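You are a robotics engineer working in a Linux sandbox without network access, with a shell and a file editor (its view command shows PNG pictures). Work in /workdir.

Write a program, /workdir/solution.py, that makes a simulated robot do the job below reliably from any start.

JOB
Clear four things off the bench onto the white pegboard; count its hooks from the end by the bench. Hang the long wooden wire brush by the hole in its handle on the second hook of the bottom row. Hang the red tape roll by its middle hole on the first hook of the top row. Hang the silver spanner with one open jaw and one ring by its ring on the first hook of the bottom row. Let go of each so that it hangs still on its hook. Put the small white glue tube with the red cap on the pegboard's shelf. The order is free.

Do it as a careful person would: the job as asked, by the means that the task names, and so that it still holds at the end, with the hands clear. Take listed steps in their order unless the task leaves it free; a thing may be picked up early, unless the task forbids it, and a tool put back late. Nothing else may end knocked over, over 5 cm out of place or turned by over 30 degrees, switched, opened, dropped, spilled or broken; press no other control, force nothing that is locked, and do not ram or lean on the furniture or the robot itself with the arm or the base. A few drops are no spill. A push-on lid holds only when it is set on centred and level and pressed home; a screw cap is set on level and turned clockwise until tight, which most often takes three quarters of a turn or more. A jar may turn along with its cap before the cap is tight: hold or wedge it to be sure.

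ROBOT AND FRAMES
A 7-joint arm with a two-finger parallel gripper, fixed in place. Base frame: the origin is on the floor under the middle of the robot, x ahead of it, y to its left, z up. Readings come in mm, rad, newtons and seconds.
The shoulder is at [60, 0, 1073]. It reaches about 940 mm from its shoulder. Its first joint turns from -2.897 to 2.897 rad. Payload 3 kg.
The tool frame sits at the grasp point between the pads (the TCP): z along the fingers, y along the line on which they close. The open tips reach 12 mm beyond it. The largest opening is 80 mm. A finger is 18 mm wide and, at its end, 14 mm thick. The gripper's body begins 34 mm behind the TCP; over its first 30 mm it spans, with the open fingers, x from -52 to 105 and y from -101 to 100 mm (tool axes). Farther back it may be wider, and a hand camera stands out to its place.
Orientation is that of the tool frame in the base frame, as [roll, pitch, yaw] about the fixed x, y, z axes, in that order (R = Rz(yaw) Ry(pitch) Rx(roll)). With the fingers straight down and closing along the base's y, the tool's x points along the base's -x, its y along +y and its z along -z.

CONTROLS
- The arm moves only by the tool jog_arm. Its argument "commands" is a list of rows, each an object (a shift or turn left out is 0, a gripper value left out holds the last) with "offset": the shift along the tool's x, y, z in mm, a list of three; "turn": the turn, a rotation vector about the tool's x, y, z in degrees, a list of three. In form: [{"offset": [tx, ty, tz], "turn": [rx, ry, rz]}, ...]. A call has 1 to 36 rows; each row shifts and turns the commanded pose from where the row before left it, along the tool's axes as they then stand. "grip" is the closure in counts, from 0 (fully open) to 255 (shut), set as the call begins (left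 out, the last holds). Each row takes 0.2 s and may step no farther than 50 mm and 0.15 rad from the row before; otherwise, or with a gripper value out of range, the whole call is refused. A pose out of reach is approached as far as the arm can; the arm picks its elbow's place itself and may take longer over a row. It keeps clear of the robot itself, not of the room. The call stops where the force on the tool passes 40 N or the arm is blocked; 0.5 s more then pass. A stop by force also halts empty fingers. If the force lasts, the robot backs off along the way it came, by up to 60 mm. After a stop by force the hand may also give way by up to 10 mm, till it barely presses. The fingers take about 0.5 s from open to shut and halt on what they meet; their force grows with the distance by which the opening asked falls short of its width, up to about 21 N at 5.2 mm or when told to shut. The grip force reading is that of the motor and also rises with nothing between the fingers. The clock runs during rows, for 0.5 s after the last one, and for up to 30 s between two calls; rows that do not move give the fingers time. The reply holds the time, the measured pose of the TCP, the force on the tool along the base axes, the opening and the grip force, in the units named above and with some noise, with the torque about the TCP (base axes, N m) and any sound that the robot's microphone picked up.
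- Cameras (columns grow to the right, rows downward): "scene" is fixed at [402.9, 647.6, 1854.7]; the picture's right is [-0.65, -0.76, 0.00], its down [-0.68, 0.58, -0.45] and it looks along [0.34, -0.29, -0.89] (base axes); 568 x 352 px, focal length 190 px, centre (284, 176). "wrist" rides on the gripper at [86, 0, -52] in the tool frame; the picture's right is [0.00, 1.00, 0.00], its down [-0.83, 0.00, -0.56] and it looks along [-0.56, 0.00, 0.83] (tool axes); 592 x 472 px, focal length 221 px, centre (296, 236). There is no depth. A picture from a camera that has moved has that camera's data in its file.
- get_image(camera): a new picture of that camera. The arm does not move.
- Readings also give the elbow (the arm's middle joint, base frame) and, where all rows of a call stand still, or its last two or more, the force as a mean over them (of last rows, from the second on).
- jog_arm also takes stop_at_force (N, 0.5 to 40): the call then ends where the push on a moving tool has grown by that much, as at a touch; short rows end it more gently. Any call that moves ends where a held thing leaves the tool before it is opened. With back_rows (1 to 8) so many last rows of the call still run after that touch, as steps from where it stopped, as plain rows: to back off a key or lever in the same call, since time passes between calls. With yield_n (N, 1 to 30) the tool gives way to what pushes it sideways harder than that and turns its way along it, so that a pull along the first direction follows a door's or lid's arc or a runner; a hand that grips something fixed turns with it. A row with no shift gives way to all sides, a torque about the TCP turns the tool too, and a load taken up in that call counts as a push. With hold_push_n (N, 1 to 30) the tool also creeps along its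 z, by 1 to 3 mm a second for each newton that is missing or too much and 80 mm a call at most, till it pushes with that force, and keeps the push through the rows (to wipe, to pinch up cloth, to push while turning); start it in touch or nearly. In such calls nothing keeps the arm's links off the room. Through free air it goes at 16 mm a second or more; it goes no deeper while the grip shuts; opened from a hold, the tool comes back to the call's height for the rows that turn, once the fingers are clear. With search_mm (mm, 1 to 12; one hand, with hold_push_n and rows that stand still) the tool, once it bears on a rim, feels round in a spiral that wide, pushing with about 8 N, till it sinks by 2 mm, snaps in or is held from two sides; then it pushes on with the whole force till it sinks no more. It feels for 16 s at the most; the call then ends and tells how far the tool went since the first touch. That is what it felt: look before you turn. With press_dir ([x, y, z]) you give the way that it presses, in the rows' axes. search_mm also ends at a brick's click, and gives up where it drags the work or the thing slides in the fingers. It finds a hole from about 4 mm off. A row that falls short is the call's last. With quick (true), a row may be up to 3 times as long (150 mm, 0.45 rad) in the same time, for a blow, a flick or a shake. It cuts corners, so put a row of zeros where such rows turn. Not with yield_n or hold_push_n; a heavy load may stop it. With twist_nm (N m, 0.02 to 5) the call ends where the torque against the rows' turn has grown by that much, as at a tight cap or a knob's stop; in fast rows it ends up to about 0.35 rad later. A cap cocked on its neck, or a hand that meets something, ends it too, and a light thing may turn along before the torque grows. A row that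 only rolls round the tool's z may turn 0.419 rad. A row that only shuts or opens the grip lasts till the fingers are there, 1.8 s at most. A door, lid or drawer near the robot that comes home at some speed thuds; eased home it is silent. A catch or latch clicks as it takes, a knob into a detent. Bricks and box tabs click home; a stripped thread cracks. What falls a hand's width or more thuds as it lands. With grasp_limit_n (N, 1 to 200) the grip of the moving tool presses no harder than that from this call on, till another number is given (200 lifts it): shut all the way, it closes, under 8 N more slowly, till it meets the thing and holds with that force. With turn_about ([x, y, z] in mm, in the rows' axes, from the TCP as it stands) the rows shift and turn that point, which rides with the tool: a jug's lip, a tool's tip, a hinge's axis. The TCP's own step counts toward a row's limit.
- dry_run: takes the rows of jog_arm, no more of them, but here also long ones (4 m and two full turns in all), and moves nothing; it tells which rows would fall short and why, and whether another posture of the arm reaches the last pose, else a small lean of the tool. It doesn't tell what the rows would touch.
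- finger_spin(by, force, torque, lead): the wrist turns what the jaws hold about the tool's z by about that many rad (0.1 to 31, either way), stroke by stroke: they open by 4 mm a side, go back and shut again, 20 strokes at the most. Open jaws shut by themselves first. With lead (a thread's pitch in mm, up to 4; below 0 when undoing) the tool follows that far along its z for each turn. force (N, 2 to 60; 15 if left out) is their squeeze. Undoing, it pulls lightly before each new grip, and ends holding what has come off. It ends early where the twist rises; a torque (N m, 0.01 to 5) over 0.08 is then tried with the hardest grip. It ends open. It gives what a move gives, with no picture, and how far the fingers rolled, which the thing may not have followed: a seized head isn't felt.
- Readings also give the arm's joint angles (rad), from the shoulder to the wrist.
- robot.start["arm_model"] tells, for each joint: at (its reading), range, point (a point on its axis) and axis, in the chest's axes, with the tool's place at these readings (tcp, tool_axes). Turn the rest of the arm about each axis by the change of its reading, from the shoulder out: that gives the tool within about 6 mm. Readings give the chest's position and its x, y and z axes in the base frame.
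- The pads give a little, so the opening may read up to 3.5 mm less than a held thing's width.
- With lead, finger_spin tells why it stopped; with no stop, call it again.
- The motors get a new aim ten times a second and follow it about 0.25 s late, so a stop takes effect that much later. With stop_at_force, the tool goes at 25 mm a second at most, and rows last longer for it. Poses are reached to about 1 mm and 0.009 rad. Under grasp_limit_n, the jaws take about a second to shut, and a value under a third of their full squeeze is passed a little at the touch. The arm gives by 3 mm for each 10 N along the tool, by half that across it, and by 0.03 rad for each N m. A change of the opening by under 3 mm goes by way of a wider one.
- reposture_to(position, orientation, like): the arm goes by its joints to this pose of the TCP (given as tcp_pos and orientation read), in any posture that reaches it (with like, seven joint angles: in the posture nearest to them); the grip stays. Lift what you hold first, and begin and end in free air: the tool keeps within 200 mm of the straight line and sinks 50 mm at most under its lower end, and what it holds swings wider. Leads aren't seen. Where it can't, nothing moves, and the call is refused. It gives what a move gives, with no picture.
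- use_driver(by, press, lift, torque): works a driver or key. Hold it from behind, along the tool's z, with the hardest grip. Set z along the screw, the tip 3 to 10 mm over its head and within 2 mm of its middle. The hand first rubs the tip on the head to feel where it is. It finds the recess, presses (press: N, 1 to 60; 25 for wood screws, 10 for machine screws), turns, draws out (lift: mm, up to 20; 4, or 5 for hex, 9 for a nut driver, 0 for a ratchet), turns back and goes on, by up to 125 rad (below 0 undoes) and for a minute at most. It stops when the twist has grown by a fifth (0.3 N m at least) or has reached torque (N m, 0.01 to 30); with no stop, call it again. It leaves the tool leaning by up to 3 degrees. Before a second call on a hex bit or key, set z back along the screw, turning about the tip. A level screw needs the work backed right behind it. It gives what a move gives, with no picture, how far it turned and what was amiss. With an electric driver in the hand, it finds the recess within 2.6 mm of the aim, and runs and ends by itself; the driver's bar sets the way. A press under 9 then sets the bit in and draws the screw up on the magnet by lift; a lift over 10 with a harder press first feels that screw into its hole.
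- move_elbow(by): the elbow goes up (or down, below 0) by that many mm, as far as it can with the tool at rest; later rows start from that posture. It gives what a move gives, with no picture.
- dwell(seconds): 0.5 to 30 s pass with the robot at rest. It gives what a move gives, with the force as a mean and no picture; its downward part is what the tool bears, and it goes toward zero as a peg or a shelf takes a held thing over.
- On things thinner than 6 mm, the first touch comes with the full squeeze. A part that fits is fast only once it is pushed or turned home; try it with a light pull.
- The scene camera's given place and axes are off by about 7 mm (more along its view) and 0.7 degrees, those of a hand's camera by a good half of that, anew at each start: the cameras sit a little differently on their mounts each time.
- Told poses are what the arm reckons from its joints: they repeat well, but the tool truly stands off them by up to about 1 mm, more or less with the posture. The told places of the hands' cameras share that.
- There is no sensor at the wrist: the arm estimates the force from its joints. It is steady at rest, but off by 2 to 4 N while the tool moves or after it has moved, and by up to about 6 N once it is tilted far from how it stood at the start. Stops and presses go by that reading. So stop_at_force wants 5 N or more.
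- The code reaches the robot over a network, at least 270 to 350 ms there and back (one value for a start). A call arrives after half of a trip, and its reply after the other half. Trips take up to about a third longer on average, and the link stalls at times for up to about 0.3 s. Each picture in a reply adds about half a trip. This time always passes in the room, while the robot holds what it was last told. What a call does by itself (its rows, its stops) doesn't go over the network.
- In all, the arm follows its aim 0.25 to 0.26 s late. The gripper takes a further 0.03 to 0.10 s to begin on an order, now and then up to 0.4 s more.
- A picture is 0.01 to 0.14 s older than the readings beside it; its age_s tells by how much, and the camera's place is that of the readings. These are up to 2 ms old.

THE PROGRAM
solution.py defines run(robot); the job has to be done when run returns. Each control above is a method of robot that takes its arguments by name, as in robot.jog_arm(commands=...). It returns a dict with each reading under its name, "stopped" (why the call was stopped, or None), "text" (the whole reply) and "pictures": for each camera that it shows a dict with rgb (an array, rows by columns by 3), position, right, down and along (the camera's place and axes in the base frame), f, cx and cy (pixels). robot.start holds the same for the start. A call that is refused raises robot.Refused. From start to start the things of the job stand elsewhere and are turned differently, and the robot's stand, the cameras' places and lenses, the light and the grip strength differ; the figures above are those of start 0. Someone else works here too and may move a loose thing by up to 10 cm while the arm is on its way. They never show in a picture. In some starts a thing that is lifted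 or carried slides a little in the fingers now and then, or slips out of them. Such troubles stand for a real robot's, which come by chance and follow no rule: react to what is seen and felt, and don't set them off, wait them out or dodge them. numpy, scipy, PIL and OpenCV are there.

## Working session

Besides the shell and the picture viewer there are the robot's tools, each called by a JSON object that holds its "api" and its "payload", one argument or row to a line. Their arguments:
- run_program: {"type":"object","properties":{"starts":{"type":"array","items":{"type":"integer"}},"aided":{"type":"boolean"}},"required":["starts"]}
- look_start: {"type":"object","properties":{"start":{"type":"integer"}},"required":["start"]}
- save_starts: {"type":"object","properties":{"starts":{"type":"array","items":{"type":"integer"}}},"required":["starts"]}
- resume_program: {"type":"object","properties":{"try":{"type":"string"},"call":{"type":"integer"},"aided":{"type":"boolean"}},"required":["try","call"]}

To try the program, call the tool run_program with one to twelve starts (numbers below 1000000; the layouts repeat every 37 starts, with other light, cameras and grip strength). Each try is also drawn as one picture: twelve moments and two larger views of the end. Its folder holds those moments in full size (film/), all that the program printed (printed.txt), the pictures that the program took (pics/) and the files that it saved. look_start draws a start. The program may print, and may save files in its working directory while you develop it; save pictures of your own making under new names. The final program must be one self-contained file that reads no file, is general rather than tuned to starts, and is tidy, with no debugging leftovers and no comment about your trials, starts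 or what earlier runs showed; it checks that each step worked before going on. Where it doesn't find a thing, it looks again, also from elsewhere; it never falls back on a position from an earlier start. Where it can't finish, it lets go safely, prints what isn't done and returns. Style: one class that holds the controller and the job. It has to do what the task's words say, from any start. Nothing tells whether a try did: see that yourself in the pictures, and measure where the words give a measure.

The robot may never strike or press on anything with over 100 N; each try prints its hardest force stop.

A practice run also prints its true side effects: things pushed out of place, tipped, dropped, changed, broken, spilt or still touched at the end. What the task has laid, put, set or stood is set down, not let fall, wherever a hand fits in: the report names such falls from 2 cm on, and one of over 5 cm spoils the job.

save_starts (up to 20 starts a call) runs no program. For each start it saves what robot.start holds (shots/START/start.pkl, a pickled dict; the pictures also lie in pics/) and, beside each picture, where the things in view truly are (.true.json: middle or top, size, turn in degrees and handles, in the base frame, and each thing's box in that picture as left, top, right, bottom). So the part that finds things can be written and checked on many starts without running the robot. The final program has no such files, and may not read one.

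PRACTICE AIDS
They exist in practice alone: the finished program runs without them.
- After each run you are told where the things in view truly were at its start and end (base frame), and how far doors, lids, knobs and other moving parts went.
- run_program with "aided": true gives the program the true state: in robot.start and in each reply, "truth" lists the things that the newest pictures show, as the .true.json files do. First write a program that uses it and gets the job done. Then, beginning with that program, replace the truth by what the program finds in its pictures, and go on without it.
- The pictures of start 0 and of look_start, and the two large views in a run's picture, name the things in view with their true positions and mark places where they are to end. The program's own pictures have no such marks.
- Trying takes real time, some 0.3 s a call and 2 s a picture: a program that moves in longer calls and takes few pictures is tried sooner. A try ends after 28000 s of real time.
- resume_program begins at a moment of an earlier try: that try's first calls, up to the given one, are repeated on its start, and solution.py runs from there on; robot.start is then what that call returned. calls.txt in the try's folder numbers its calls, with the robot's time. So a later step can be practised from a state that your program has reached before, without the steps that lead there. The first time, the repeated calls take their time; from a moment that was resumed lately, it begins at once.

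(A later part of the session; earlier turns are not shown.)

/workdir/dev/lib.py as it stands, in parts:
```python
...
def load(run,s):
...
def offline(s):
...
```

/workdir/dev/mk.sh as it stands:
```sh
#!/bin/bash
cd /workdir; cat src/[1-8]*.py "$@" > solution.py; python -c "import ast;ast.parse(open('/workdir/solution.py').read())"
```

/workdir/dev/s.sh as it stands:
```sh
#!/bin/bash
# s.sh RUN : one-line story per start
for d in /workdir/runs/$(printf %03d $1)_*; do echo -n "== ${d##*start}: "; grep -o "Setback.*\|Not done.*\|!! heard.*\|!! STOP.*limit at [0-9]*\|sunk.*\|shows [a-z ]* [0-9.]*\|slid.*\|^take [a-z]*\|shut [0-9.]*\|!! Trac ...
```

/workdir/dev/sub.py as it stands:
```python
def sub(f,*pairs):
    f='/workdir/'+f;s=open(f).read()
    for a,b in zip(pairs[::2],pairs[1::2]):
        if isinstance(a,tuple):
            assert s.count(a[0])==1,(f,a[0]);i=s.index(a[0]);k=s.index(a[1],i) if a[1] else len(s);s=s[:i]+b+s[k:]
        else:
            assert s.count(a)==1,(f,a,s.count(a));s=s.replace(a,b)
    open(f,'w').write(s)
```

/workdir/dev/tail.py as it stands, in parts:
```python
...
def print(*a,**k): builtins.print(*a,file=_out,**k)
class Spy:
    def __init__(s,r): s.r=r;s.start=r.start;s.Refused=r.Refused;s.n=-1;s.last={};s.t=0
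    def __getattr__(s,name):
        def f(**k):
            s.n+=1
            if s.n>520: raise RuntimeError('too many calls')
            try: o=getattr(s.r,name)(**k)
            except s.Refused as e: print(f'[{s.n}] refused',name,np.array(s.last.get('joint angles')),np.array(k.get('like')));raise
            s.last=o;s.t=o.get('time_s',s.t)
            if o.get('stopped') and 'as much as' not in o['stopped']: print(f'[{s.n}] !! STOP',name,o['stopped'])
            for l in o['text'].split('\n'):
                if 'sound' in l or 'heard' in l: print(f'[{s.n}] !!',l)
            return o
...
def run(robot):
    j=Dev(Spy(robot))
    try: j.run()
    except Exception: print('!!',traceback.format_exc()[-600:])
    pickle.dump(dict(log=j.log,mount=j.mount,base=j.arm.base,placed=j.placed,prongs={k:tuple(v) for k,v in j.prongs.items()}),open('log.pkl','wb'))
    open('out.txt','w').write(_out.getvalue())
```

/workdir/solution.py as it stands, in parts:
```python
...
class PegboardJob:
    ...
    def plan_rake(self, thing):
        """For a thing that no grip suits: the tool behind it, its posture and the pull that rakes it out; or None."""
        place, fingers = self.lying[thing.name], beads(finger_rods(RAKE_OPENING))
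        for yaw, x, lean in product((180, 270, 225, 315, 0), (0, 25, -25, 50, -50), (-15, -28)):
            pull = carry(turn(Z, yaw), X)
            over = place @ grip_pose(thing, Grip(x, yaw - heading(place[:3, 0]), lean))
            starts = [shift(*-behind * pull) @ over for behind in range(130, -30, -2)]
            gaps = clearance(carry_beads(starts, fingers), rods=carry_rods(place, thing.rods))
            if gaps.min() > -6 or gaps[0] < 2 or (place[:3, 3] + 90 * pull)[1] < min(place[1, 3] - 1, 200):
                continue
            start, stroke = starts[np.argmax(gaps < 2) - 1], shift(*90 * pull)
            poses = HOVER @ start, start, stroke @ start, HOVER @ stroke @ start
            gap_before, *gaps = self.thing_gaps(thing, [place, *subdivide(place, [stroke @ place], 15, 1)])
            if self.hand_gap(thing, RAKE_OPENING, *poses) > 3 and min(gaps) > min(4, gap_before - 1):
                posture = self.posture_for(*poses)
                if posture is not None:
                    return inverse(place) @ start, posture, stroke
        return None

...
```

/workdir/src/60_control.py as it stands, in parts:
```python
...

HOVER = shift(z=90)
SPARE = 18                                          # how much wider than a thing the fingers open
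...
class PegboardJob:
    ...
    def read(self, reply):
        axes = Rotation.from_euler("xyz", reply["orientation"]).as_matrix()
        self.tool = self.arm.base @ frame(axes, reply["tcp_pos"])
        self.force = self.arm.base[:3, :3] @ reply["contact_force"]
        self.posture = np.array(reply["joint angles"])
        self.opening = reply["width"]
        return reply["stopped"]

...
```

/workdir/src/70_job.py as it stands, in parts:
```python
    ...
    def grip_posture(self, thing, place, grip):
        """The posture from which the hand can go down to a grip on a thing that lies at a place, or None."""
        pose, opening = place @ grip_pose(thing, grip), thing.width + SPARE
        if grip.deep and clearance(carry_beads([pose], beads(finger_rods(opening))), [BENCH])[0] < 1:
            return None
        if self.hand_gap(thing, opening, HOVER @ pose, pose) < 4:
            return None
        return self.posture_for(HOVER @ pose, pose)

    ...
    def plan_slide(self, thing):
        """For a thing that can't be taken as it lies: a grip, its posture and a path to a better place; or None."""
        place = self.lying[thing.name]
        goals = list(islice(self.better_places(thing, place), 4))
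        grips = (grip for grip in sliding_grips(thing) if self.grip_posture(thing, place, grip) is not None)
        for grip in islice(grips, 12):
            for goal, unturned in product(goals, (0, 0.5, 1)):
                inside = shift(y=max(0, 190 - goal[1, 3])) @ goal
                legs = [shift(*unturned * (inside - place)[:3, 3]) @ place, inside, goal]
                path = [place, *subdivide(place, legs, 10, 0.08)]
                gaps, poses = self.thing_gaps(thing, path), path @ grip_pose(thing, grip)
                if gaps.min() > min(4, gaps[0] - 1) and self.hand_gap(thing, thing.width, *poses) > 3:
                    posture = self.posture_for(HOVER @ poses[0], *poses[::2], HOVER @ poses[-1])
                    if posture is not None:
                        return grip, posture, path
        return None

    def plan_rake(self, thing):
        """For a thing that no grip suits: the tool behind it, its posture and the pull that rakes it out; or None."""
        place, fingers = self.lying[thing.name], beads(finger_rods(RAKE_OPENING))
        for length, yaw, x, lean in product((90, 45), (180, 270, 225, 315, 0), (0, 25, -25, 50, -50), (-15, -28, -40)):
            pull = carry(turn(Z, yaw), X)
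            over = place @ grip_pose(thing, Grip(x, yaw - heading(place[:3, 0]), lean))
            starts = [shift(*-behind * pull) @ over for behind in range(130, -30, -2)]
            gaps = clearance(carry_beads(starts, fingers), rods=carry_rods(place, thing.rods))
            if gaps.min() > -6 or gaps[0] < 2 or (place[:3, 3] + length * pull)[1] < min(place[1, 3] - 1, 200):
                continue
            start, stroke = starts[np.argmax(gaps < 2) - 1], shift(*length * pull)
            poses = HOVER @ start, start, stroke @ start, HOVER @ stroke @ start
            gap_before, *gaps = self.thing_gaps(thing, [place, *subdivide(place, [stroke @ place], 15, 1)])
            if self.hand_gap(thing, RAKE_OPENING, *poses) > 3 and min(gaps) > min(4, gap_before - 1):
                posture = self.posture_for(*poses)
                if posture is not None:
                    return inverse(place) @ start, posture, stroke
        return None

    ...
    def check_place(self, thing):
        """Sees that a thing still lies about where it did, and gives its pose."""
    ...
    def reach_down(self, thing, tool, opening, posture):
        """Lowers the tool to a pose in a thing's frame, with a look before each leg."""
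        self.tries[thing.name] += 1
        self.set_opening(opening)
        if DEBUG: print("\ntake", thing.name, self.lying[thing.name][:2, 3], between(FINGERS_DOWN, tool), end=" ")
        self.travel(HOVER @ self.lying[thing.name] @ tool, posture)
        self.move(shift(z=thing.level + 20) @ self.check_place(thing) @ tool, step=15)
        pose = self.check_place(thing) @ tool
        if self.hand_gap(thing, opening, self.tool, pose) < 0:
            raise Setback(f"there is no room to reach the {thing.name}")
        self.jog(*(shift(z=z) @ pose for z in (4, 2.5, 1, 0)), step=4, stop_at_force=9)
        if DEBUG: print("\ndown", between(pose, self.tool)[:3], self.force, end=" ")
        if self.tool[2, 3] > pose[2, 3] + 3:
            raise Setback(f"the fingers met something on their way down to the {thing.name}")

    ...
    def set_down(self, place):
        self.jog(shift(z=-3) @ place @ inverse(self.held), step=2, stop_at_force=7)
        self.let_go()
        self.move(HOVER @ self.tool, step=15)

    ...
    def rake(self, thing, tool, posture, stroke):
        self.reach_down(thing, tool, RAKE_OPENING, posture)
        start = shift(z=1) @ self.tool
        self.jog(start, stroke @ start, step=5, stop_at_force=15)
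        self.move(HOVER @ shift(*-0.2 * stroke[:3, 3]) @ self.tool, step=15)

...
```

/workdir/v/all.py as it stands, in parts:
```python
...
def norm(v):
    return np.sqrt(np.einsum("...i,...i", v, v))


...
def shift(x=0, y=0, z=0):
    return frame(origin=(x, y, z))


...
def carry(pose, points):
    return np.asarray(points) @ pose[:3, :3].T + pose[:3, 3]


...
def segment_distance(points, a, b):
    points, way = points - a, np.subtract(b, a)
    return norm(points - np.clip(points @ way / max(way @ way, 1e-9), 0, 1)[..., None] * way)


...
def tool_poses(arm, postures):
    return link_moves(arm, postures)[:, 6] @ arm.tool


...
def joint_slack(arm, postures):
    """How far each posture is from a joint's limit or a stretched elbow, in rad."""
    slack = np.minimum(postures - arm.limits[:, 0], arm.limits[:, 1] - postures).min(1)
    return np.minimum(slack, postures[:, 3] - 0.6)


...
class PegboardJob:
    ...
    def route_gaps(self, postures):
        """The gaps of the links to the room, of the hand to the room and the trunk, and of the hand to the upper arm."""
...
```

```bash
cd /workdir && python - <<'E'
exec(open('dev/sub.py').read())
sub('src/60_control.py','HOVER = shift(z=90)','HOVER = shift(z=-95)                                # the tool drawn back along its fingers')
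s=open('src/70_job.py').read()
s=s.replace('HOVER @ pose,','pose @ HOVER,').replace('HOVER @ poses[0]','poses[0] @ HOVER').replace('HOVER @ poses[-1]','poses[-1] @ HOVER')
s=s.replace('HOVER @ start, start, stroke @ start, HOVER @ stroke @ start','start @ HOVER, start, stroke @ start, stroke @ start @ HOVER')
s=s.replace('HOVER @ self.lying[thing.name] @ tool','self.lying[thing.name] @ tool @ HOVER').replace('HOVER @ self.tool','self.tool @ HOVER')
s=s.replace('HOVER @ shift(*-0.2 * stroke[:3, 3]) @ self.tool','shift(*-0.2 * stroke[:3, 3]) @ self.tool @ HOVER')
s=s.replace('shift(z=thing.level + 20) @ self.check_place(thing) @ tool','self.check_place(thing) @ tool @ shift(z=-thing.level - 22)')
s=s.replace('(shift(z=z) @ pose for z in (4, 2.5, 1, 0))','(pose @ shift(z=z) for z in (-4, -2.5, -1, 0))').replace('(-15, -28, -40)','(-15, -28)')
open('src/70_job.py','w').write(s)
E
grep -n HOVER src/70_job.py | grep "HOVER @"
python dev/t15.py '(5,26,2,9,24)' 0; (python dev/t15.py 'range(0,37)' 100 1 > v/o1 &  python dev/t15.py 'range(0,37)' 100 2 > v/o2; wait); sort -n v/o1 v/o2 | sed 's/  */ /g' | grep "FAIL\|\*" | cut -c1-170
```

```text
 5 wi ta gl FAIL {'spanner': (array([-41., 370.]), -115)} 3
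26 wi gl Ssp sp Sta ta  3
 2 wi ta Ssp sp Sgl gl  3
 9 wi ta gl Ssp sp  1
24 wi ta gl Rsp[-90.   0.] Ssp sp  2
 1 wi gl Ssp sp FAIL {'tape roll': (array([-233., 423.]), 141)} 8
 2 wi Ssp sp Rgl[ -0. -90.] gl FAIL {'tape roll': (array([-230., 414.]), 7)} 11
 2 wi gl Ssp sp FAIL {'tape roll': (array([-200., 440.]), 12)} 8
 4 wi gl Ssp sp FAIL {'tape roll': (array([-158., 426.]), -26)} 12
 7 wi gl Ssp sp FAIL {'tape roll': (array([-217., 435.]), -114)} 8
11 wi ta Rsp[-90. 0.] Ssp sp FAIL {'glue tube': (array([-273., 416.]), -145)} 8
26 wi gl Ssp sp FAIL {'tape roll': (array([-159., 460.]), 170)} 8
28 wi ta gl FAIL {'spanner': (array([-75., 398.]), -82)} 4
29 wi gl Ssp sp FAIL {'tape roll': (array([-235., 418.]), -92)} 8
31 wi gl FAIL {'spanner': (array([-11., 241.]), 87), 'tape roll': (array([-225., 454.]), -130)} 10
31 wi gl FAIL {'spanner': (array([-60., 374.]), 90), 'tape roll': (array([-229., 424.]), -160)} 10
33 wi gl Ssp sp FAIL {'tape roll': (array([-212., 420.]), 124)} 8
33 wi ta gl FAIL {'spanner': (array([-108., 417.]), -177)} 4
35 wi ta gl FAIL {'spanner': (array([-191., 412.]), -158)} 4
```

```bash
cd /workdir && python - <<'E'
exec(open('dev/sub.py').read())
sub('src/70_job.py','''        for length, yaw, x, lean in product((90, 45), (180, 270, 225, 315, 0), (0, 25, -25, 50, -50), (-15, -28)):
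''','''        for length, yaw, x, lean in product((90, 45), (180, 270, 225, 315, 0), (0, 25, -25, 50, -50, 68, -68), (-15, -28)):
''')
E
python dev/t15.py '(5,26,2,9,24)' 0; dev/mk.sh dev/tail.py
```

```text
 5 wi ta gl Rsp[-90.   0.] Ssp sp  2
26 wi gl Ssp sp Sta ta  4
 2 wi ta Ssp sp Sgl gl  3
 9 wi ta gl Ssp sp  1
24 wi ta gl Rsp[-90.   0.] Ssp sp  2
```

{"api": "run_program", "payload": {
  "starts": [3,4,5,8,9,10,23,26],
  "aided": true
}}

```text
start 3: the program ran to its end; ended at 489 s after 276 calls; force stops 0; side effects: none; picture: runs/021_start3/film.png
truly, at the start (base frame, mm): wire brush middle [331.0, 358.0, 840.0], turned -166.0 degrees; bottom second pegboard hook top [759.0, -136.0, 1303.0], turned -90.0 degrees; insulating tape roll middle [668.0, 529.0, 829.0], turned -152.0 degrees; top left pegboard hook top [753.0, 118.0, 1507.0], turned -90.0 degrees; spanner middle [556.0, 436.0, 824.0], turned -180.0 degrees; bottom left pegboard hook top [776.0, 118.0, 1302.0], turned -90.0 degrees; glue tube middle [466.0, 519.0, 826.0], turned -176.0 degrees; pegboard shelf top [760.0, -250.0, 1108.0], turned -90.0 degrees
truly, at the end (base frame, mm): wire brush middle [711.0, -137.0, 1181.0], turned -178.0 degrees; bottom second pegboard hook top [759.0, -136.0, 1303.0], turned -90.0 degrees; insulating tape roll middle [746.0, 118.0, 1489.0], turned -77.0 degrees; top left pegboard hook top [753.0, 118.0, 1507.0], turned -90.0 degrees; spanner middle [771.0, 129.0, 1220.0], turned -175.0 degrees; bottom left pegboard hook top [776.0, 118.0, 1302.0], turned -90.0 degrees
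truly, parts that move: magnifier lens turns from 0 (shut) to 55 (open) degrees: 0 at the start, 0 to 0 on the way, 0 at the end

start 4: the program ran to its end; ended at 442 s after 262 calls; force stops 0; side effects: none; picture: runs/021_start4/film.png
truly, at the start (base frame, mm): wire brush middle [570.0, 156.0, 840.0], turned -70.0 degrees; bottom second pegboard hook top [476.0, -527.0, 1303.0], turned -135.0 degrees; insulating tape roll middle [872.0, 25.0, 829.0], turned 126.0 degrees; top left pegboard hook top [651.0, -342.0, 1507.0], turned -135.0 degrees; spanner middle [757.0, 75.0, 824.0], turned -111.0 degrees; bottom left pegboard hook top [668.0, -359.0, 1302.0], turned -135.0 degrees; glue tube middle [593.0, 281.0, 826.0], turned -49.0 degrees; pegboard shelf top [396.0, -608.0, 1108.0], turned -135.0 degrees
truly, at the end (base frame, mm): wire brush middle [441.0, -494.0, 1181.0], turned 137.0 degrees; bottom second pegboard hook top [476.0, -527.0, 1303.0], turned -135.0 degrees; insulating tape roll middle [645.0, -336.0, 1489.0], turned -133.0 degrees; top left pegboard hook top [651.0, -342.0, 1507.0], turned -135.0 degrees; spanner middle [672.0, -349.0, 1220.0], turned 155.0 degrees; bottom left pegboard hook top [668.0, -359.0, 1302.0], turned -135.0 degrees; glue tube middle [397.0, -617.0, 1114.0], turned 135.0 degrees; pegboard shelf top [396.0, -608.0, 1108.0], turned -135.0 degrees
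truly, parts that move: magnifier lens turns from 0 (shut) to 55 (open) degrees: 0 at the start, 0 to 0 on the way, 0 at the end

start 5: the program ran to its end; ended at 493 s after 286 calls; force stops 0; side effects: none; picture: runs/021_start5/film.png
truly, at the start (base frame, mm): wire brush middle [50.0, 500.0, 840.0], turned 122.0 degrees; bottom second pegboard hook top [659.0, -136.0, 1303.0], turned -90.0 degrees; insulating tape roll middle [262.0, 560.0, 829.0], turned 176.0 degrees; top left pegboard hook top [653.0, 118.0, 1507.0], turned -90.0 degrees; spanner middle [669.0, 564.0, 824.0], turned 65.0 degrees; bottom left pegboard hook top [676.0, 118.0, 1302.0], turned -90.0 degrees; glue tube middle [175.0, 489.0, 826.0], turned 62.0 degrees; pegboard shelf top [660.0, -250.0, 1108.0], turned -90.0 degrees
truly, at the end (base frame, mm): wire brush middle [611.0, -136.0, 1181.0], turned 180.0 degrees; bottom second pegboard hook top [659.0, -136.0, 1303.0], turned -90.0 degrees; insulating tape roll middle [645.0, 118.0, 1489.0], turned 98.0 degrees; top left pegboard hook top [653.0, 118.0, 1507.0], turned -90.0 degrees; spanner middle [672.0, 129.0, 1220.0], turned -170.0 degrees; bottom left pegboard hook top [676.0, 118.0, 1302.0], turned -90.0 degrees; glue tube middle [658.0, -255.0, 1114.0], turned -180.0 degrees; pegboard shelf top [660.0, -250.0, 1108.0], turned -90.0 degrees
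truly, parts that move: magnifier lens turns from 0 (shut) to 55 (open) degrees: 0 at the start, 0 to 0 on the way, 0 at the end

start 8: the program ran to its end; ended at 511 s after 289 calls; force stops 0; side effects: none; picture: runs/021_start8/film.png
truly, at the start (base frame, mm): wire brush middle [34.0, 648.0, 840.0], turned -65.0 degrees; bottom second pegboard hook top [559.0, 64.0, 1303.0], turned -90.0 degrees; insulating tape roll middle [361.0, 637.0, 829.0], turned 168.0 degrees; top left pegboard hook top [553.0, 318.0, 1507.0], turned -90.0 degrees; spanner middle [507.0, 596.0, 824.0], turned 58.0 degrees; bottom left pegboard hook top [576.0, 318.0, 1302.0], turned -90.0 degrees; glue tube middle [222.0, 695.0, 826.0], turned -161.0 degrees; pegboard shelf top [560.0, -50.0, 1108.0], turned -90.0 degrees
truly, at the end (base frame, mm): wire brush middle [511.0, 58.0, 1181.0], turned -170.0 degrees; bottom second pegboard hook top [559.0, 64.0, 1303.0], turned -90.0 degrees; insulating tape roll middle [545.0, 319.0, 1489.0], turned 104.0 degrees; top left pegboard hook top [553.0, 318.0, 1507.0], turned -90.0 degrees; spanner middle [570.0, 329.0, 1220.0], turned -168.0 degrees; bottom left pegboard hook top [576.0, 318.0, 1302.0], turned -90.0 degrees; glue tube middle [557.0, -56.0, 1114.0], turned -180.0 degrees; pegboard shelf top [560.0, -50.0, 1108.0], turned -90.0 degrees

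start 9: the program ran to its end; ended at 496 s after 261 calls; force stops 1, the hardest at 47 N; side effects: none; picture: runs/021_start9/film.png
truly, at the start (base frame, mm): wire brush middle [220.0, 450.0, 840.0], turned 0.0 degrees; bottom second pegboard hook top [659.0, -86.0, 1303.0], turned -90.0 degrees; insulating tape roll middle [455.0, 541.0, 829.0], turned 87.0 degrees; top left pegboard hook top [653.0, 168.0, 1507.0], turned -90.0 degrees; spanner middle [632.0, 600.0, 824.0], turned 19.0 degrees; bottom left pegboard hook top [676.0, 168.0, 1302.0], turned -90.0 degrees; glue tube middle [195.0, 534.0, 826.0], turned 70.0 degrees; pegboard shelf top [660.0, -200.0, 1108.0], turned -90.0 degrees
truly, at the end (base frame, mm): wire brush middle [611.0, -86.0, 1181.0], turned 180.0 degrees; bottom second pegboard hook top [659.0, -86.0, 1303.0], turned -90.0 degrees; insulating tape roll middle [645.0, 168.0, 1489.0], turned 89.0 degrees; top left pegboard hook top [653.0, 168.0, 1507.0], turned -90.0 degrees; spanner middle [671.0, 178.0, 1220.0], turned -161.0 degrees; bottom left pegboard hook top [676.0, 168.0, 1302.0], turned -90.0 degrees; glue tube middle [658.0, -205.0, 1114.0], turned -180.0 degrees; pegboard shelf top [660.0, -200.0, 1108.0], turned -90.0 degrees

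start 10: the program ran to its end; ended at 487 s after 277 calls; force stops 0; side effects: none; picture: runs/021_start10/film.png
truly, at the start (base frame, mm): wire brush middle [363.0, 415.0, 840.0], turned 35.0 degrees; bottom second pegboard hook top [370.0, -421.0, 1303.0], turned -135.0 degrees; insulating tape roll middle [750.0, 180.0, 829.0], turned -141.0 degrees; top left pegboard hook top [545.0, -236.0, 1507.0], turned -135.0 degrees; spanner middle [646.0, 115.0, 824.0], turned -9.0 degrees; bottom left pegboard hook top [562.0, -253.0, 1302.0], turned -135.0 degrees; glue tube middle [477.0, 188.0, 826.0], turned -179.0 degrees; pegboard shelf top [290.0, -502.0, 1108.0], turned -135.0 degrees
truly, at the end (base frame, mm): wire brush middle [332.0, -391.0, 1181.0], turned 145.0 degrees; bottom second pegboard hook top [370.0, -421.0, 1303.0], turned -135.0 degrees; insulating tape roll middle [539.0, -230.0, 1489.0], turned 42.0 degrees; top left pegboard hook top [545.0, -236.0, 1507.0], turned -135.0 degrees; spanner middle [567.0, -244.0, 1220.0], turned 153.0 degrees; bottom left pegboard hook top [562.0, -253.0, 1302.0], turned -135.0 degrees; glue tube middle [284.0, -504.0, 1114.0], turned 135.0 degrees; pegboard shelf top [290.0, -502.0, 1108.0], turned -135.0 degrees
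truly, parts that move: magnifier lens turns from 0 (shut) to 55 (open) degrees: 0 at the start, 0 to 0 on the way, 0 at the end

start 23: the program ran to its end; ended at 504 s after 293 calls; force stops 0; side effects: none; picture: runs/021_start23/film.png
truly, at the start (base frame, mm): wire brush middle [188.0, 522.0, 840.0], turned 40.0 degrees; bottom second pegboard hook top [759.0, -136.0, 1303.0], turned -90.0 degrees; insulating tape roll middle [488.0, 555.0, 829.0], turned 9.0 degrees; top left pegboard hook top [753.0, 118.0, 1507.0], turned -90.0 degrees; spanner middle [726.0, 506.0, 824.0], turned 163.0 degrees; bottom left pegboard hook top [776.0, 118.0, 1302.0], turned -90.0 degrees; glue tube middle [374.0, 511.0, 826.0], turned 40.0 degrees; pegboard shelf top [760.0, -250.0, 1108.0], turned -90.0 degrees
truly, at the end (base frame, mm): wire brush middle [711.0, -136.0, 1181.0], turned -179.0 degrees; bottom second pegboard hook top [759.0, -136.0, 1303.0], turned -90.0 degrees; insulating tape roll middle [745.0, 118.0, 1489.0], turned 100.0 degrees; top left pegboard hook top [753.0, 118.0, 1507.0], turned -90.0 degrees; spanner middle [772.0, 128.0, 1220.0], turned -161.0 degrees; bottom left pegboard hook top [776.0, 118.0, 1302.0], turned -90.0 degrees; glue tube middle [765.0, -256.0, 1114.0], turned 180.0 degrees; pegboard shelf top [760.0, -250.0, 1108.0], turned -90.0 degrees

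start 26: the program ran to its end; ended at 721 s after 397 calls; force stops 0; side effects: none; picture: runs/021_start26/film.png
truly, at the start (base frame, mm): wire brush middle [33.0, 428.0, 840.0], turned 28.0 degrees; bottom second pegboard hook top [509.0, -86.0, 1303.0], turned -90.0 degrees; insulating tape roll middle [388.0, 644.0, 829.0], turned -3.0 degrees; top left pegboard hook top [503.0, 168.0, 1507.0], turned -90.0 degrees; spanner middle [460.0, 528.0, 824.0], turned -80.0 degrees; bottom left pegboard hook top [526.0, 168.0, 1302.0], turned -90.0 degrees; glue tube middle [239.0, 388.0, 826.0], turned 160.0 degrees; pegboard shelf top [510.0, -200.0, 1108.0], turned -90.0 degrees
truly, at the end (base frame, mm): wire brush middle [461.0, -92.0, 1181.0], turned -170.0 degrees; bottom second pegboard hook top [509.0, -86.0, 1303.0], turned -90.0 degrees; insulating tape roll middle [495.0, 168.0, 1489.0], turned -82.0 degrees; top left pegboard hook top [503.0, 168.0, 1507.0], turned -90.0 degrees; spanner middle [522.0, 179.0, 1220.0], turned -162.0 degrees; bottom left pegboard hook top [526.0, 168.0, 1302.0], turned -90.0 degrees; glue tube middle [507.0, -206.0, 1114.0], turned -180.0 degrees
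truly, parts that move: magnifier lens turns from 0 (shut) to 55 (open) degrees: 0 at the start, 0 to 0 on the way, 0 at the end
```

```bash
cd /workdir && dev/s.sh 21; grep -h -o "> [0-9]*/.*board" runs/021*/out.txt; grep -B3 -A6 "STOP" runs/021_start9/out.txt | cut -c1-300
```

```text
== 10: glue|shut 17.9|sunk -0.21|tape|shut 53.9|Setback: the held thing left the tool|tape|shut 54.6|sunk 0.97|ok 0.73|wire|shut 29.4|sunk 0.10|ok 0.98|spanner|shut 12.9|slid 12.9|spanner|shut 12.2|sunk -0.39|ok 0.75|
== 23: glue|shut 17.9|sunk -2.14|tape|shut 54.0|sunk -0.23|ok 0.71|wire|shut 29.6|sunk 0.16|ok 0.97|spanner|spanner|shut 12.9|Setback: the held thing left the tool|spanner|shut 12.9|slid 12.9|spanner|shut 12.2|sunk 0.08|ok 0.77|
== 26: glue|shut 18.1|sunk 0.38|wire|shut 29.6|Setback: the arm found no way to the board with the wire brush|wire|shut 29.6|Setback: the arm found no way to the board with the wire brush|wire|shut 29.8|sunk 0.17|ok 0.35|ok 0.9|tape|shut 53.7|slid 53.7|tape|shut 53.6|Setback: the tape roll sits badly in the fingers|tape|shut 54.3|sunk 0.92|ok 0.76|spanner|shut 13.3|slid 13.3|spanner|shut 12.5|sunk -0.50|ok 0.74|
== 3: glue|shut 18.0|sunk 0.09|tape|shut 53.3|sunk 0.98|ok 0.7|wire|shut 29.5|sunk 0.12|ok 0.97|spanner|shut 13.2|Setback: the held thing left the tool|spanner|shut 13.2|slid 13.2|spanner|shut 12.5|sunk 0.50|ok 0.73|
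== 4: glue|shut 18.2|sunk -3.46|tape|shut 54.7|sunk 1.28|ok 0.79|wire|shut 29.6|sunk -0.06|ok 0.97|spanner|shut 13.3|slid 13.3|spanner|shut 12.5|sunk -0.55|ok 0.78|
== 5: glue|shut 17.8|sunk -0.32|tape|shut 53.9|sunk 0.39|ok 0.77|wire|shut 29.6|sunk -0.34|ok 0.97|spanner|spanner|shut 11.9|slid 11.9|spanner|shut 12.4|sunk -1.10|ok 0.75|
== 8: glue|shut 17.9|sunk -0.11|tape|shut 53.8|sunk 1.23|ok 0.7|wire|shut 29.6|Setback: the arm found no way to the board with the wire brush|wire|shut 29.6|sunk -0.40|ok 0.97|spanner|shut 13.1|slid 13.1|spanner|shut 12.5|sunk -0.45|ok 0.78|
== 9: !! STOP reposture_to F 47|glue|shut 17.9|sunk -0.11|tape|shut 53.8|sunk 0.77|ok 0.72|wire|shut 29.6|sunk -0.19|ok 0.98|spanner|shut 11.7|slid 11.7|spanner|shut 12.5|sunk -0.69|ok 0.77|
> 1297/-65:1.34 1297/-87:1.08 1297/-330:1.70 1500/-76:1.88 1500/-254:1.86 board
> 1297/-65:1.36 1297/-87:1.13 1297/-330:1.76 1500/-76:1.89 1500/-254:1.91 board
> 1297/-66:0.91 1297/-86:1.23 1297/-330:1.75 1500/-76:1.77 1500/-254:1.82 1525/-31:0.54 1525/-212:0.36 board
> 1297/-65:1.55 1297/-87:1.26 1297/-330:1.77 1500/-76:1.88 1500/-254:1.86 board
> 1297/-65:1.35 1297/-87:1.17 1297/-330:1.78 1500/-76:1.86 1500/-254:1.84 board
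> 1297/-64:1.42 1297/-87:1.26 1297/-330:1.73 1500/-76:1.93 1500/-254:1.88 board
> 1297/-65:1.49 1297/-88:0.99 1297/-330:1.74 1475/-14:0.51 1500/-76:1.83 1500/-254:1.88 board
> 1297/-65:1.42 1297/-87:1.26 1297/-330:1.78 1500/-76:1.94 1500/-254:1.90 1525/-102:0.74 1525/-269:0.39 board
<0@2> <1@5> <2@11> <3@18> [25] !! STOP reposture_to the force on the tool passed its limit at 47 N (the readings are from after the stop); the commanded pose is now the measured one
<4@30> <5@36> <6@41> <7@46> 1297/-65:1.42 1297/-87:1.26 1297/-330:1.78 1500/-76:1.94 1500/-254:1.90 1525/-102:0.74 1525/-269:0.39 board [-709.69 -244.53   -0.03 1419.05] [ 1.18  1.48 -1.2  -0.   -0.   -0.  ] 0.17753597226763418 [ -65.1  1296.7    51.    -86.8  1296.7    50.75 -330.2  1296.7    75.5 
<8@50> <9@53> <10@56> glue tube 0.79/0.90 0.20/0.50 tape roll 0.76/0.83 0.76/0.83 wire brush 0.71/0.83 0.56/0.50 spanner 0.89/0.82 0.75/0.67 
take glue tube [-514.65  289.26] [  9.     0.   -15.71   0.    -0.26   0.  ] <11@61> still glue 0.85 [-0.35 -0.4   0.01] <12@63> still glue 0.67 [-0.72 -0.19  0.03] 
down [-0.22 -0.27 -0.55] [-0.7 -0.3 -0.1] shut 17.9 [-1.7 -0.3  0.9]
lag [-0.36 -0.17 -0.58]
lag [-0.56 -0.31 -0.28]
```

View /workdir/runs/021_start9/film.png

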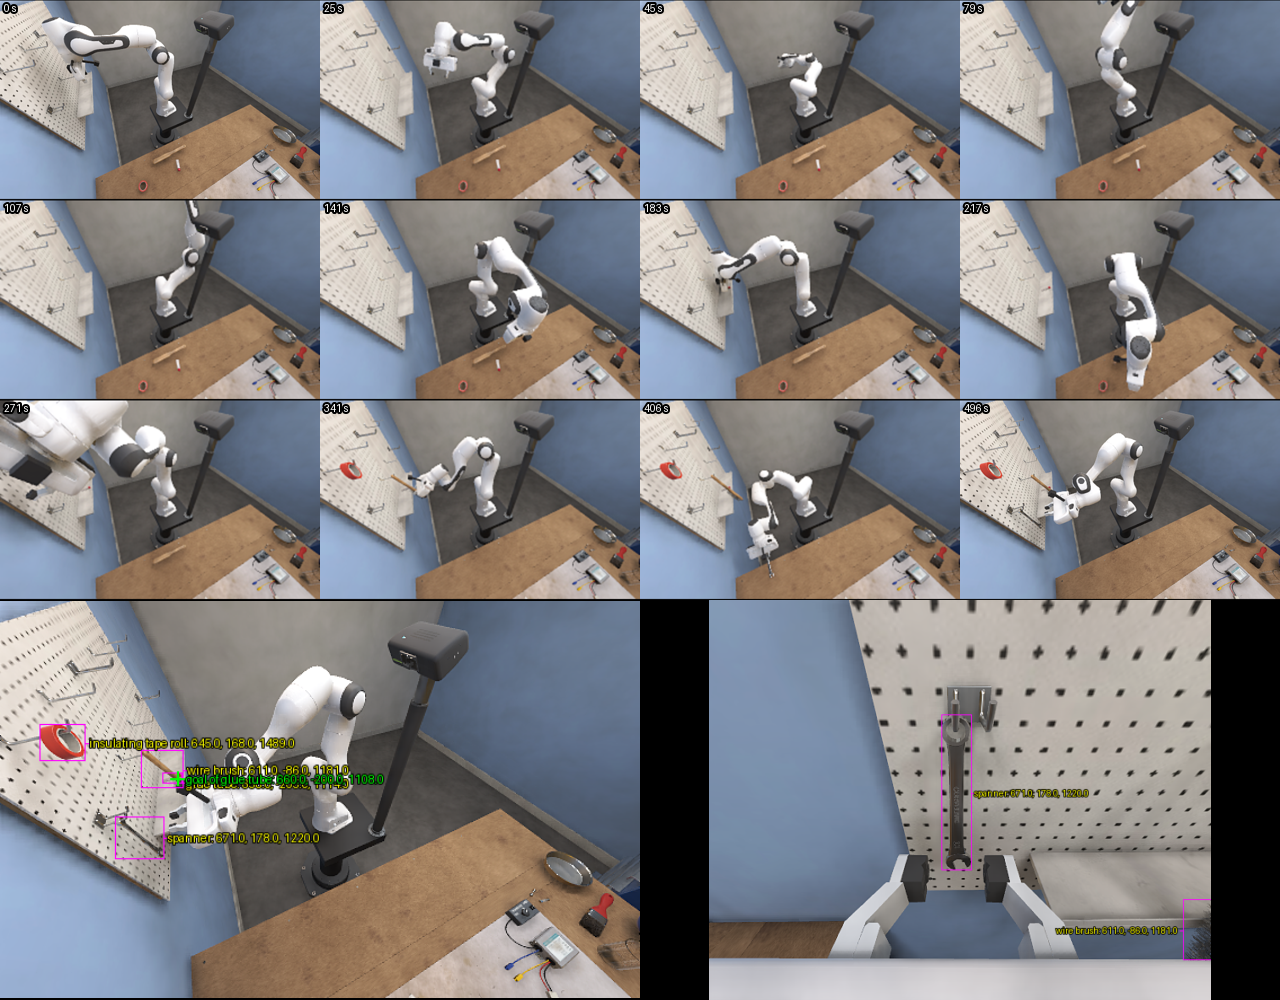

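```bash
cd /workdir && cp solution.py v/sol_021.py && python - <<'E'
exec(open('dev/sub.py').read())
sub('dev/tail.py',"s.last={};s.t=0","s.last={};s.t=0;s.calls=[]",
"print(f'[{s.n}] refused',name,np.array(s.last.get('joint angles')),np.array(k.get('like')));raise","print(f'[{s.n}] refused',name);s.calls.append((name,k,str(e)));raise",
"            s.last=o;","            s.calls.append((name,k,{a:b for a,b in o.items() if a not in('pictures','text')}));s.last=o;",
"dict(log=j.log,","dict(log=j.log,calls=j.robot.calls,","s.n>520","s.n>LIMIT","DEBUG=1","DEBUG=1;LIMIT=700")
E
dev/mk.sh dev/tail.py; sed -i 's/LIMIT=700/LIMIT=52/' solution.py; sed -n 18,32p runs/021_start9/calls.txt
```

```text
18 35.0 s dwell
19 35.4 s get_image
20 39.7 s reposture_to
21 42.9 s reposture_to
22 45.5 s reposture_to
23 48.5 s reposture_to
24 51.0 s reposture_to
25 53.8 s reposture_to
26 58.8 s reposture_to
27 62.2 s reposture_to
28 65.1 s reposture_to
29 68.0 s reposture_to
30 69.4 s dwell
31 69.7 s get_image
32 78.5 s reposture_to
```

{"api": "run_program", "payload": {
  "starts": [9],
  "aided": true
}}

```text
start 9: the program ran to its end; ended at 109 s after 53 calls; force stops 2, the hardest at 46 N; side effects: none; picture: runs/022_start9/film.png
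truly, at the start (base frame, mm): wire brush middle [220.0, 450.0, 840.0], turned 0.0 degrees; bottom second pegboard hook top [659.0, -86.0, 1303.0], turned -90.0 degrees; insulating tape roll middle [455.0, 541.0, 829.0], turned 87.0 degrees; top left pegboard hook top [653.0, 168.0, 1507.0], turned -90.0 degrees; spanner middle [632.0, 600.0, 824.0], turned 19.0 degrees; bottom left pegboard hook top [676.0, 168.0, 1302.0], turned -90.0 degrees; glue tube middle [195.0, 534.0, 826.0], turned 70.0 degrees; pegboard shelf top [660.0, -200.0, 1108.0], turned -90.0 degrees
truly, at the end (base frame, mm): wire brush middle [220.0, 450.0, 840.0], turned 0.0 degrees; bottom second pegboard hook top [659.0, -86.0, 1303.0], turned -90.0 degrees; insulating tape roll middle [455.0, 541.0, 829.0], turned 87.0 degrees; top left pegboard hook top [653.0, 168.0, 1507.0], turned -90.0 degrees; spanner middle [632.0, 600.0, 824.0], turned 19.0 degrees; bottom left pegboard hook top [676.0, 168.0, 1302.0], turned -90.0 degrees; glue tube middle [195.0, 534.0, 826.0], turned 70.0 degrees; pegboard shelf top [660.0, -200.0, 1108.0], turned -90.0 degrees; throttle connector middle [135.0, 756.0, 825.0], turned 22.0 degrees; wire name flag middle [121.0, 793.0, 827.0], turned 23.0 degrees; charge connector middle [163.0, 788.0, 826.0], turned 45.0 degrees; blue lock wire middle [127.0, 820.0, 833.0]; red lock wire middle [128.0, 824.0, 832.0]; key switch connector middle [173.0, 810.0, 824.0], turned 79.0 degrees; brake connector middle [171.0, 828.0, 825.0], turned 108.0 degrees
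```

```bash
cd /workdir && cat > dev/c.py <<'E'
exec(open('/workdir/dev/lib.py').read())
run,s,a,b=map(int,sys.argv[1:5]);L=pickle.load(open(f'/workdir/runs/{run:03d}_start{s}/log.pkl','rb'));j=offline(s%37);j.lying={}
for n,(name,k,o) in enumerate(L['calls']):
    if a<=n<=b and name not in('dwell','get_image'):
        if isinstance(o,str): print(n,'REFUSED',np.array(k.get('like')),o[:150]);continue
        q=np.array(o['joint angles']);j.opening=o['width']
        print(n,name[:3],round(o['time_s']),q,('dq %.2f'%norm(q-k['like'])) if 'like' in k else '',carry(L['base'],o['tcp_pos']).round(),j.route_gaps(q[None]).ravel().round(),'F',(L['base'][:3,:3]@o['contact_force']).round(),(o['stopped'] or '')[:50],np.array(k['like']) if o['stopped'] and 'like' in k else '')
E
python dev/c.py 22 9 0 60 | sed 's/  */ /g'
```

```text
0 jog 2 [-0.04 -0.41 -0.07 1.89 -0.03 1.66 -0.1 ] [-239. -296. 1306.] [100. 112. 339.] F [-0. 0. -0.] 
1 jog 4 [-0.13 -1. 0.04 2.1 -0.1 1.18 0.16] [-356. -276. 1493.] [ 5. 237. 361.] F [-2. -1. -1.] 
3 rep 7 [ 0.13 -0.67 -0.01 2.12 -0.18 0.66 0.2 ] dq 0.02 [-188. -199. 1469.] [ 74. 93. 417.] F [-1. 0. -3.] 
6 rep 12 [-0.56 -0.39 -1.07 1.81 1.69 1.13 0.14] dq 1.78 [-660. -821. 1501.] [ 97. 491. 458.] F [-1. 2. 0.] 
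7 rep 15 [-1.7 -0.26 -0.72 1.42 2.48 1.48 -0.08] dq 3.06 [-944. -513. 1800.] [ 54. 297. 458.] F [-1. 0. -0.] 
8 rep 19 [ 0.11 -0.96 -0.44 1.73 0.51 0.65 -0.57] dq 0.01 [-467. -491. 1734.] [101. 353. 473.] F [-1. -1. -2.] 
9 rep 21 [ 0.21 -0.62 -0.47 2.03 0.56 0.93 -1.17] dq 0.01 [-189. -370. 1440.] [110. 26. 430.] F [-1. -1. -2.] 
12 rep 25 [ 0.3 -1.03 -0.28 2.44 0.16 1.23 -0.85] dq 0.01 [-332. -227. 1309.] [110. 186. 304.] F [-1. -2. 0.] 
13 rep 27 [ 0.39 -1.44 -0.09 2.84 -0.25 1.55 -0.55] dq 0.02 [-454. -230. 1159.] [ 75. 59. 180.] F [-1. 1. -0.] 
14 rep 29 [ 1.16 -1.31 0.34 2.82 -1. 1.44 -0.01] dq 0.25 [-486. -68. 1283.] [ 48. 126. 218.] F [ 0. 1. -3.] 
15 rep 31 [ 0.67 -0.85 0.37 2.33 -0.86 1.28 0.74] dq 0.10 [-394. 7. 1375.] [ 62. 240. 319.] F [-0. 1. -5.] 
16 rep 34 [ 0.2 -0.38 0.41 1.83 -0.72 1.18 1.52] dq 0.01 [-188. -10. 1420.] [ 81. 130. 424.] F [-1. 2. -1.] 
19 rep 39 [-0.04 -0.77 -0.42 1.53 0.4 0.88 1.34] dq 0.78 [-434. -487. 1740.] [ 84. 316. 471.] F [-1. 2. -1.] 
20 rep 42 [ 0.55 -1.27 -1.5 1.21 0.79 0.61 1.6 ] dq 0.51 [ -773. -1054. 1314.] [ 91. 617. 490.] F [ 3. 1. -2.] 
21 rep 45 [ 0.56 -1.44 -1.98 1.83 0.33 0.07 1.61] dq 0.07 [-609. -963. 814.] [ 76. 485. 460.] F [ 0. 3. -2.] 
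22 rep 48 [ 0.53 -1.45 -2.65 2.41 0.19 -0.38 1.49] dq 0.07 [-630. -546. 523.] [ 74. 131. 384.] F [-1. -0. 1.] 
23 rep 50 [ 0.99 -0.51 -2.57 2.31 0.39 -0. 1.53] dq 0.05 [-664. -831. 838.] [144. 357. 414.] F [-1. 1. 0.] 
24 rep 53 [ 1.36 0.44 -2.41 2.2 0.78 0.39 1.4 ] dq 0.13 [-331. -735. 1299.] [149. 130. 433.] F [0. 2. 0.] 
25 rep 58 [ 0.89 -0.17 -1.25 1.74 -0.71 1.34 -1.38] dq 3.95 [-165. -584. 1258.] [-31. -40. 416.] F [ 2. -3. 1.] the force on the tool passed its limit at 46 N (th [ 1.88 1.35 -2.38 2.1 0.99 0.74 1.39]
26 rep 60 [ 0.89 -0.19 -1.25 1.75 -0.68 1.33 -1.39] dq 1.27 [-167. -584. 1251.] [-24. -37. 416.] F [-1. -0. 2.] the force on the tool passed its limit at 40 N (th [ 0.66 -0.66 -0.96 2.73 -0.48 1.02 -1.81]
27 rep 62 [ 0.94 -0.57 -1.63 2.29 -0.73 0.81 -1.29] dq 0.01 [-246. -593. 971.] [106. 63. 375.] F [-2. -2. -0.] 
28 rep 64 [ 0.99 -0.95 -2.01 2.84 -0.77 0.29 -1.17] dq 0.01 [-310. -334. 826.] [120. 134. 300.] F [-0. -3. 1.] 
29 rep 67 [ 0.39 -1.17 -1.18 2.83 -0.95 -0.38 -1.65] dq 0.05 [-296. -464. 1270.] [100. 181. 276.] F [-1. 1. -2.] 
30 rep 69 [ 0.47 -0.67 -0.36 2.1 -1.54 0.08 -1.84] dq 0.02 [-188. -190. 1530.] [125. 78. 413.] F [-2. 0. -2.] 
33 rep 74 [ 1.05 -0.75 -0.72 1.62 -1.69 -0.4 -1.52] dq 0.07 [-309. -232. 1726.] [133. 198. 404.] F [-4. -1. -1.] 
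34 rep 76 [ 1.09 -0.87 -0.65 1.97 -2.3 -0.37 -1.35] dq 0.11 [-290. -118. 1529.] [126. 153. 362.] F [-4. -3. -1.] 
35 rep 78 [ 0.45 -0.77 -0.43 2.35 -2.22 0.17 -1.21] dq 0.02 [-189. -230. 1380.] [129. 117. 340.] F [ 1. -0. -2.] 
38 rep 82 [ 0.63 -0.67 0.01 1.72 -1.92 0. -1.83] dq 0.05 [-413. 34. 1712.] [118. 242. 429.] F [-3. -1. -3.] 
39 rep 86 [-0.22 -0.95 -0.39 1.42 0.2 0.04 -2.47] dq 2.24 [-823. -473. 1882.] [ 32. 268. 471.] F [ 1. 1. -1.] 
40 rep 90 [ 0.67 -0.44 0.08 2.2 -1.54 1.08 -1.4 ] dq 0.01 [-189. 1. 1370.] [102. 142. 408.] F [ 1. 2. -4.] 
43 rep 96 [ 0.72 -0.03 0.09 1.83 -0.82 1.19 -1.04] dq 0.09 [-154. 107. 1242.] [138. 125. 425.] F [ 2. 1. -0.] 
44 rep 98 [ 0.64 0.39 0.23 1.44 -0.09 1.32 -0.69] dq 0.01 [-190. 251. 1110.] [153. 108. 439.] F [-1. 0. -2.] 
47 rep 103 [ 0.75 -0.02 0.37 1.99 0.01 1.17 -0.46] dq 0.02 [-409. 251. 1110.] [115. 261. 389.] F [-2. -2. -2.] 
50 rep 107 [ 0.92 -0.23 0.57 2.18 0.13 1.15 -0.14] dq 0.07 [-630. 250. 1110.] [ 69. 270. 349.] F [-1. -1. 0.] 
```

```bash
cd /workdir && cat > /tmp/a.py <<'E'
exec(open('/workdir/dev/lib.py').read())
L=pickle.load(open(f'/workdir/runs/022_start9/log.pkl','rb'));j=offline(9);j.lying={}
for n,(name,k,o) in enumerate(L['calls']):
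    q=np.array(o['joint angles'])
    if 'like' in k:
        like=np.array(k['like']);Q=np.linspace(prev,like,20);P=tool_poses(j.arm,Q)[:,:3,3]
        if norm(q-like)>.06: print(n,'dq %.2f'%norm(q-like),prev,like,'len %.2f'%norm(like-prev),'dev %.0f'%segment_distance(P,P[0],P[-1]).max(),'sink %.0f'%(min(P[0,2],P[-1,2])-P[:,2].min()),j.route_gaps(Q).min(1).round(),joint_slack(j.arm,like[None]),np.array(k['orientation']))
    prev=q
print(j.arm.limits.T)
E
python /tmp/a.py | sed 's/  */ /g'
```

```text
Traceback (most recent call last):
  File "/tmp/a.py", line 4, in <module>
    q=np.array(o['joint angles'])
               ~^^^^^^^^^^^^^^^^
KeyError: 'joint angles'
```

```bash
cd /workdir && sed -i "s/^    q=np.array(o\['joint angles'\])/    if 'joint angles' not in o: continue\n&/" /tmp/a.py && python /tmp/a.py | sed 's/  */ /g'
```

```text
6 dq 1.78 [ 0.13 -0.67 -0.01 2.12 -0.18 0.65 0.2 ] [ 0.11 -1.24 -0.98 1.89 0.57 0.37 0.52] len 1.43 dev 137 sink 0 [ 74. 94. 417.] [0.49] [ 1.15 -0.36 1.21]
7 dq 3.06 [-0.56 -0.39 -1.07 1.81 1.69 1.13 0.14] [ 0. -1.3 -0.4 1.44 0.47 0.37 0.02] len 1.95 dev 154 sink 0 [ 45. 298. 458.] [0.43] [0.45 0.3 0.56]
14 dq 0.25 [ 0.39 -1.44 -0.09 2.84 -0.25 1.55 -0.55] [ 1.01 -1.37 0.4 2.84 -0.91 1.31 -0.09] len 1.16 dev 31 sink 0 [ 48. 59. 180.] [0.2] [-1.81 0.06 -1.74]
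15 dq 0.10 [ 1.16 -1.31 0.34 2.82 -1. 1.44 -0.01] [ 0.61 -0.88 0.4 2.34 -0.82 1.24 0.72] len 1.16 dev 16 sink 0 [ 48. 126. 218.] [0.7] [-2.18 0.83 -2.34]
19 dq 0.78 [ 0.2 -0.38 0.41 1.84 -0.73 1.18 1.52] [ 0.38 -0.92 -0.45 1.54 -0.16 0.85 1.65] len 1.26 dev 79 sink 0 [ 77. 78. 424.] [0.43] [ 1.56 -0.33 1.54]
20 dq 0.51 [-0.04 -0.77 -0.42 1.53 0.4 0.88 1.34] [ 0.57 -1.45 -1.31 1.25 0.41 0.51 1.77] len 1.42 dev 180 sink 0 [ 75. 316. 471.] [0.28] [-0.69 -1. 3.14]
21 dq 0.07 [ 0.55 -1.27 -1.5 1.21 0.79 0.61 1.6 ] [ 0.56 -1.45 -1.99 1.83 0.28 0.07 1.66] len 1.10 dev 53 sink 0 [ 75. 485. 460.] [0.28] [-2.45 -1.02 -1.48]
22 dq 0.07 [ 0.56 -1.44 -1.98 1.83 0.33 0.07 1.61] [ 0.54 -1.44 -2.66 2.41 0.14 -0.38 1.54] len 1.02 dev 56 sink 0 [ 75. 130. 384.] [0.2] [-2.78 -0.39 -1.05]
24 dq 0.13 [ 0.99 -0.51 -2.57 2.31 0.39 -0. 1.53] [ 1.43 0.42 -2.47 2.21 0.71 0.36 1.44] len 1.15 dev 78 sink 0 [144. 130. 414.] [0.39] [ 2.22 -0.32 0.36]
25 dq 3.95 [ 1.36 0.44 -2.41 2.2 0.78 0.39 1.4 ] [ 1.88 1.35 -2.38 2.1 0.99 0.74 1.39] len 1.13 dev 87 sink 0 [ 64. 28. 428.] [0.38] [1.78 0.09 1.15]
26 dq 1.27 [ 0.89 -0.17 -1.25 1.74 -0.71 1.34 -1.38] [ 0.66 -0.66 -0.96 2.73 -0.48 1.02 -1.81] len 1.31 dev 52 sink 0 [-31. -40. 265.] [0.31] [ 3.1 0.16 -1.19]
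33 dq 0.07 [ 0.47 -0.67 -0.37 2.1 -1.55 0.07 -1.83] [ 1.09 -0.77 -0.72 1.61 -1.74 -0.38 -1.5 ] len 1.04 dev 28 sink 0 [125. 78. 405.] [0.2] [-0.29 -0.92 -2.12]
34 dq 0.11 [ 1.05 -0.75 -0.72 1.62 -1.69 -0.4 -1.52] [ 1.09 -0.86 -0.65 1.95 -2.37 -0.38 -1.28] len 0.81 dev 11 sink 0 [126. 151. 362.] [0.2] [ 0.45 -1.35 -2.78]
39 dq 2.24 [ 0.63 -0.67 0.01 1.72 -1.92 0. -1.83] [ 0.52 -1.15 -0.16 1.28 -1.59 0.46 -1.48] len 0.95 dev 90 sink 0 [ 99. 205. 429.] [0.57] [-0.61 -0.08 -2.6 ]
43 dq 0.09 [ 0.67 -0.44 0.08 2.2 -1.54 1.08 -1.4 ] [ 0.65 -0.02 0.16 1.82 -0.81 1.2 -1.05] len 0.99 dev 11 sink 0 [101. 124. 408.] [1.22] [-2.64 -0.64 -1.2 ]
50 dq 0.07 [ 0.75 -0.02 0.37 1.99 0.01 1.17 -0.46] [ 0.97 -0.22 0.53 2.18 0.12 1.16 -0.13] len 0.52 dev 13 sink 0 [ 73. 261. 349.] [0.86] [ 3.14 -0. -1.57]
[[-2.86 -1.73 -2.86 0.1 -2.86 -0.58 -3.65]
 [ 2.86 1.73 2.86 3.04 2.86 3.12 2.08]]
```

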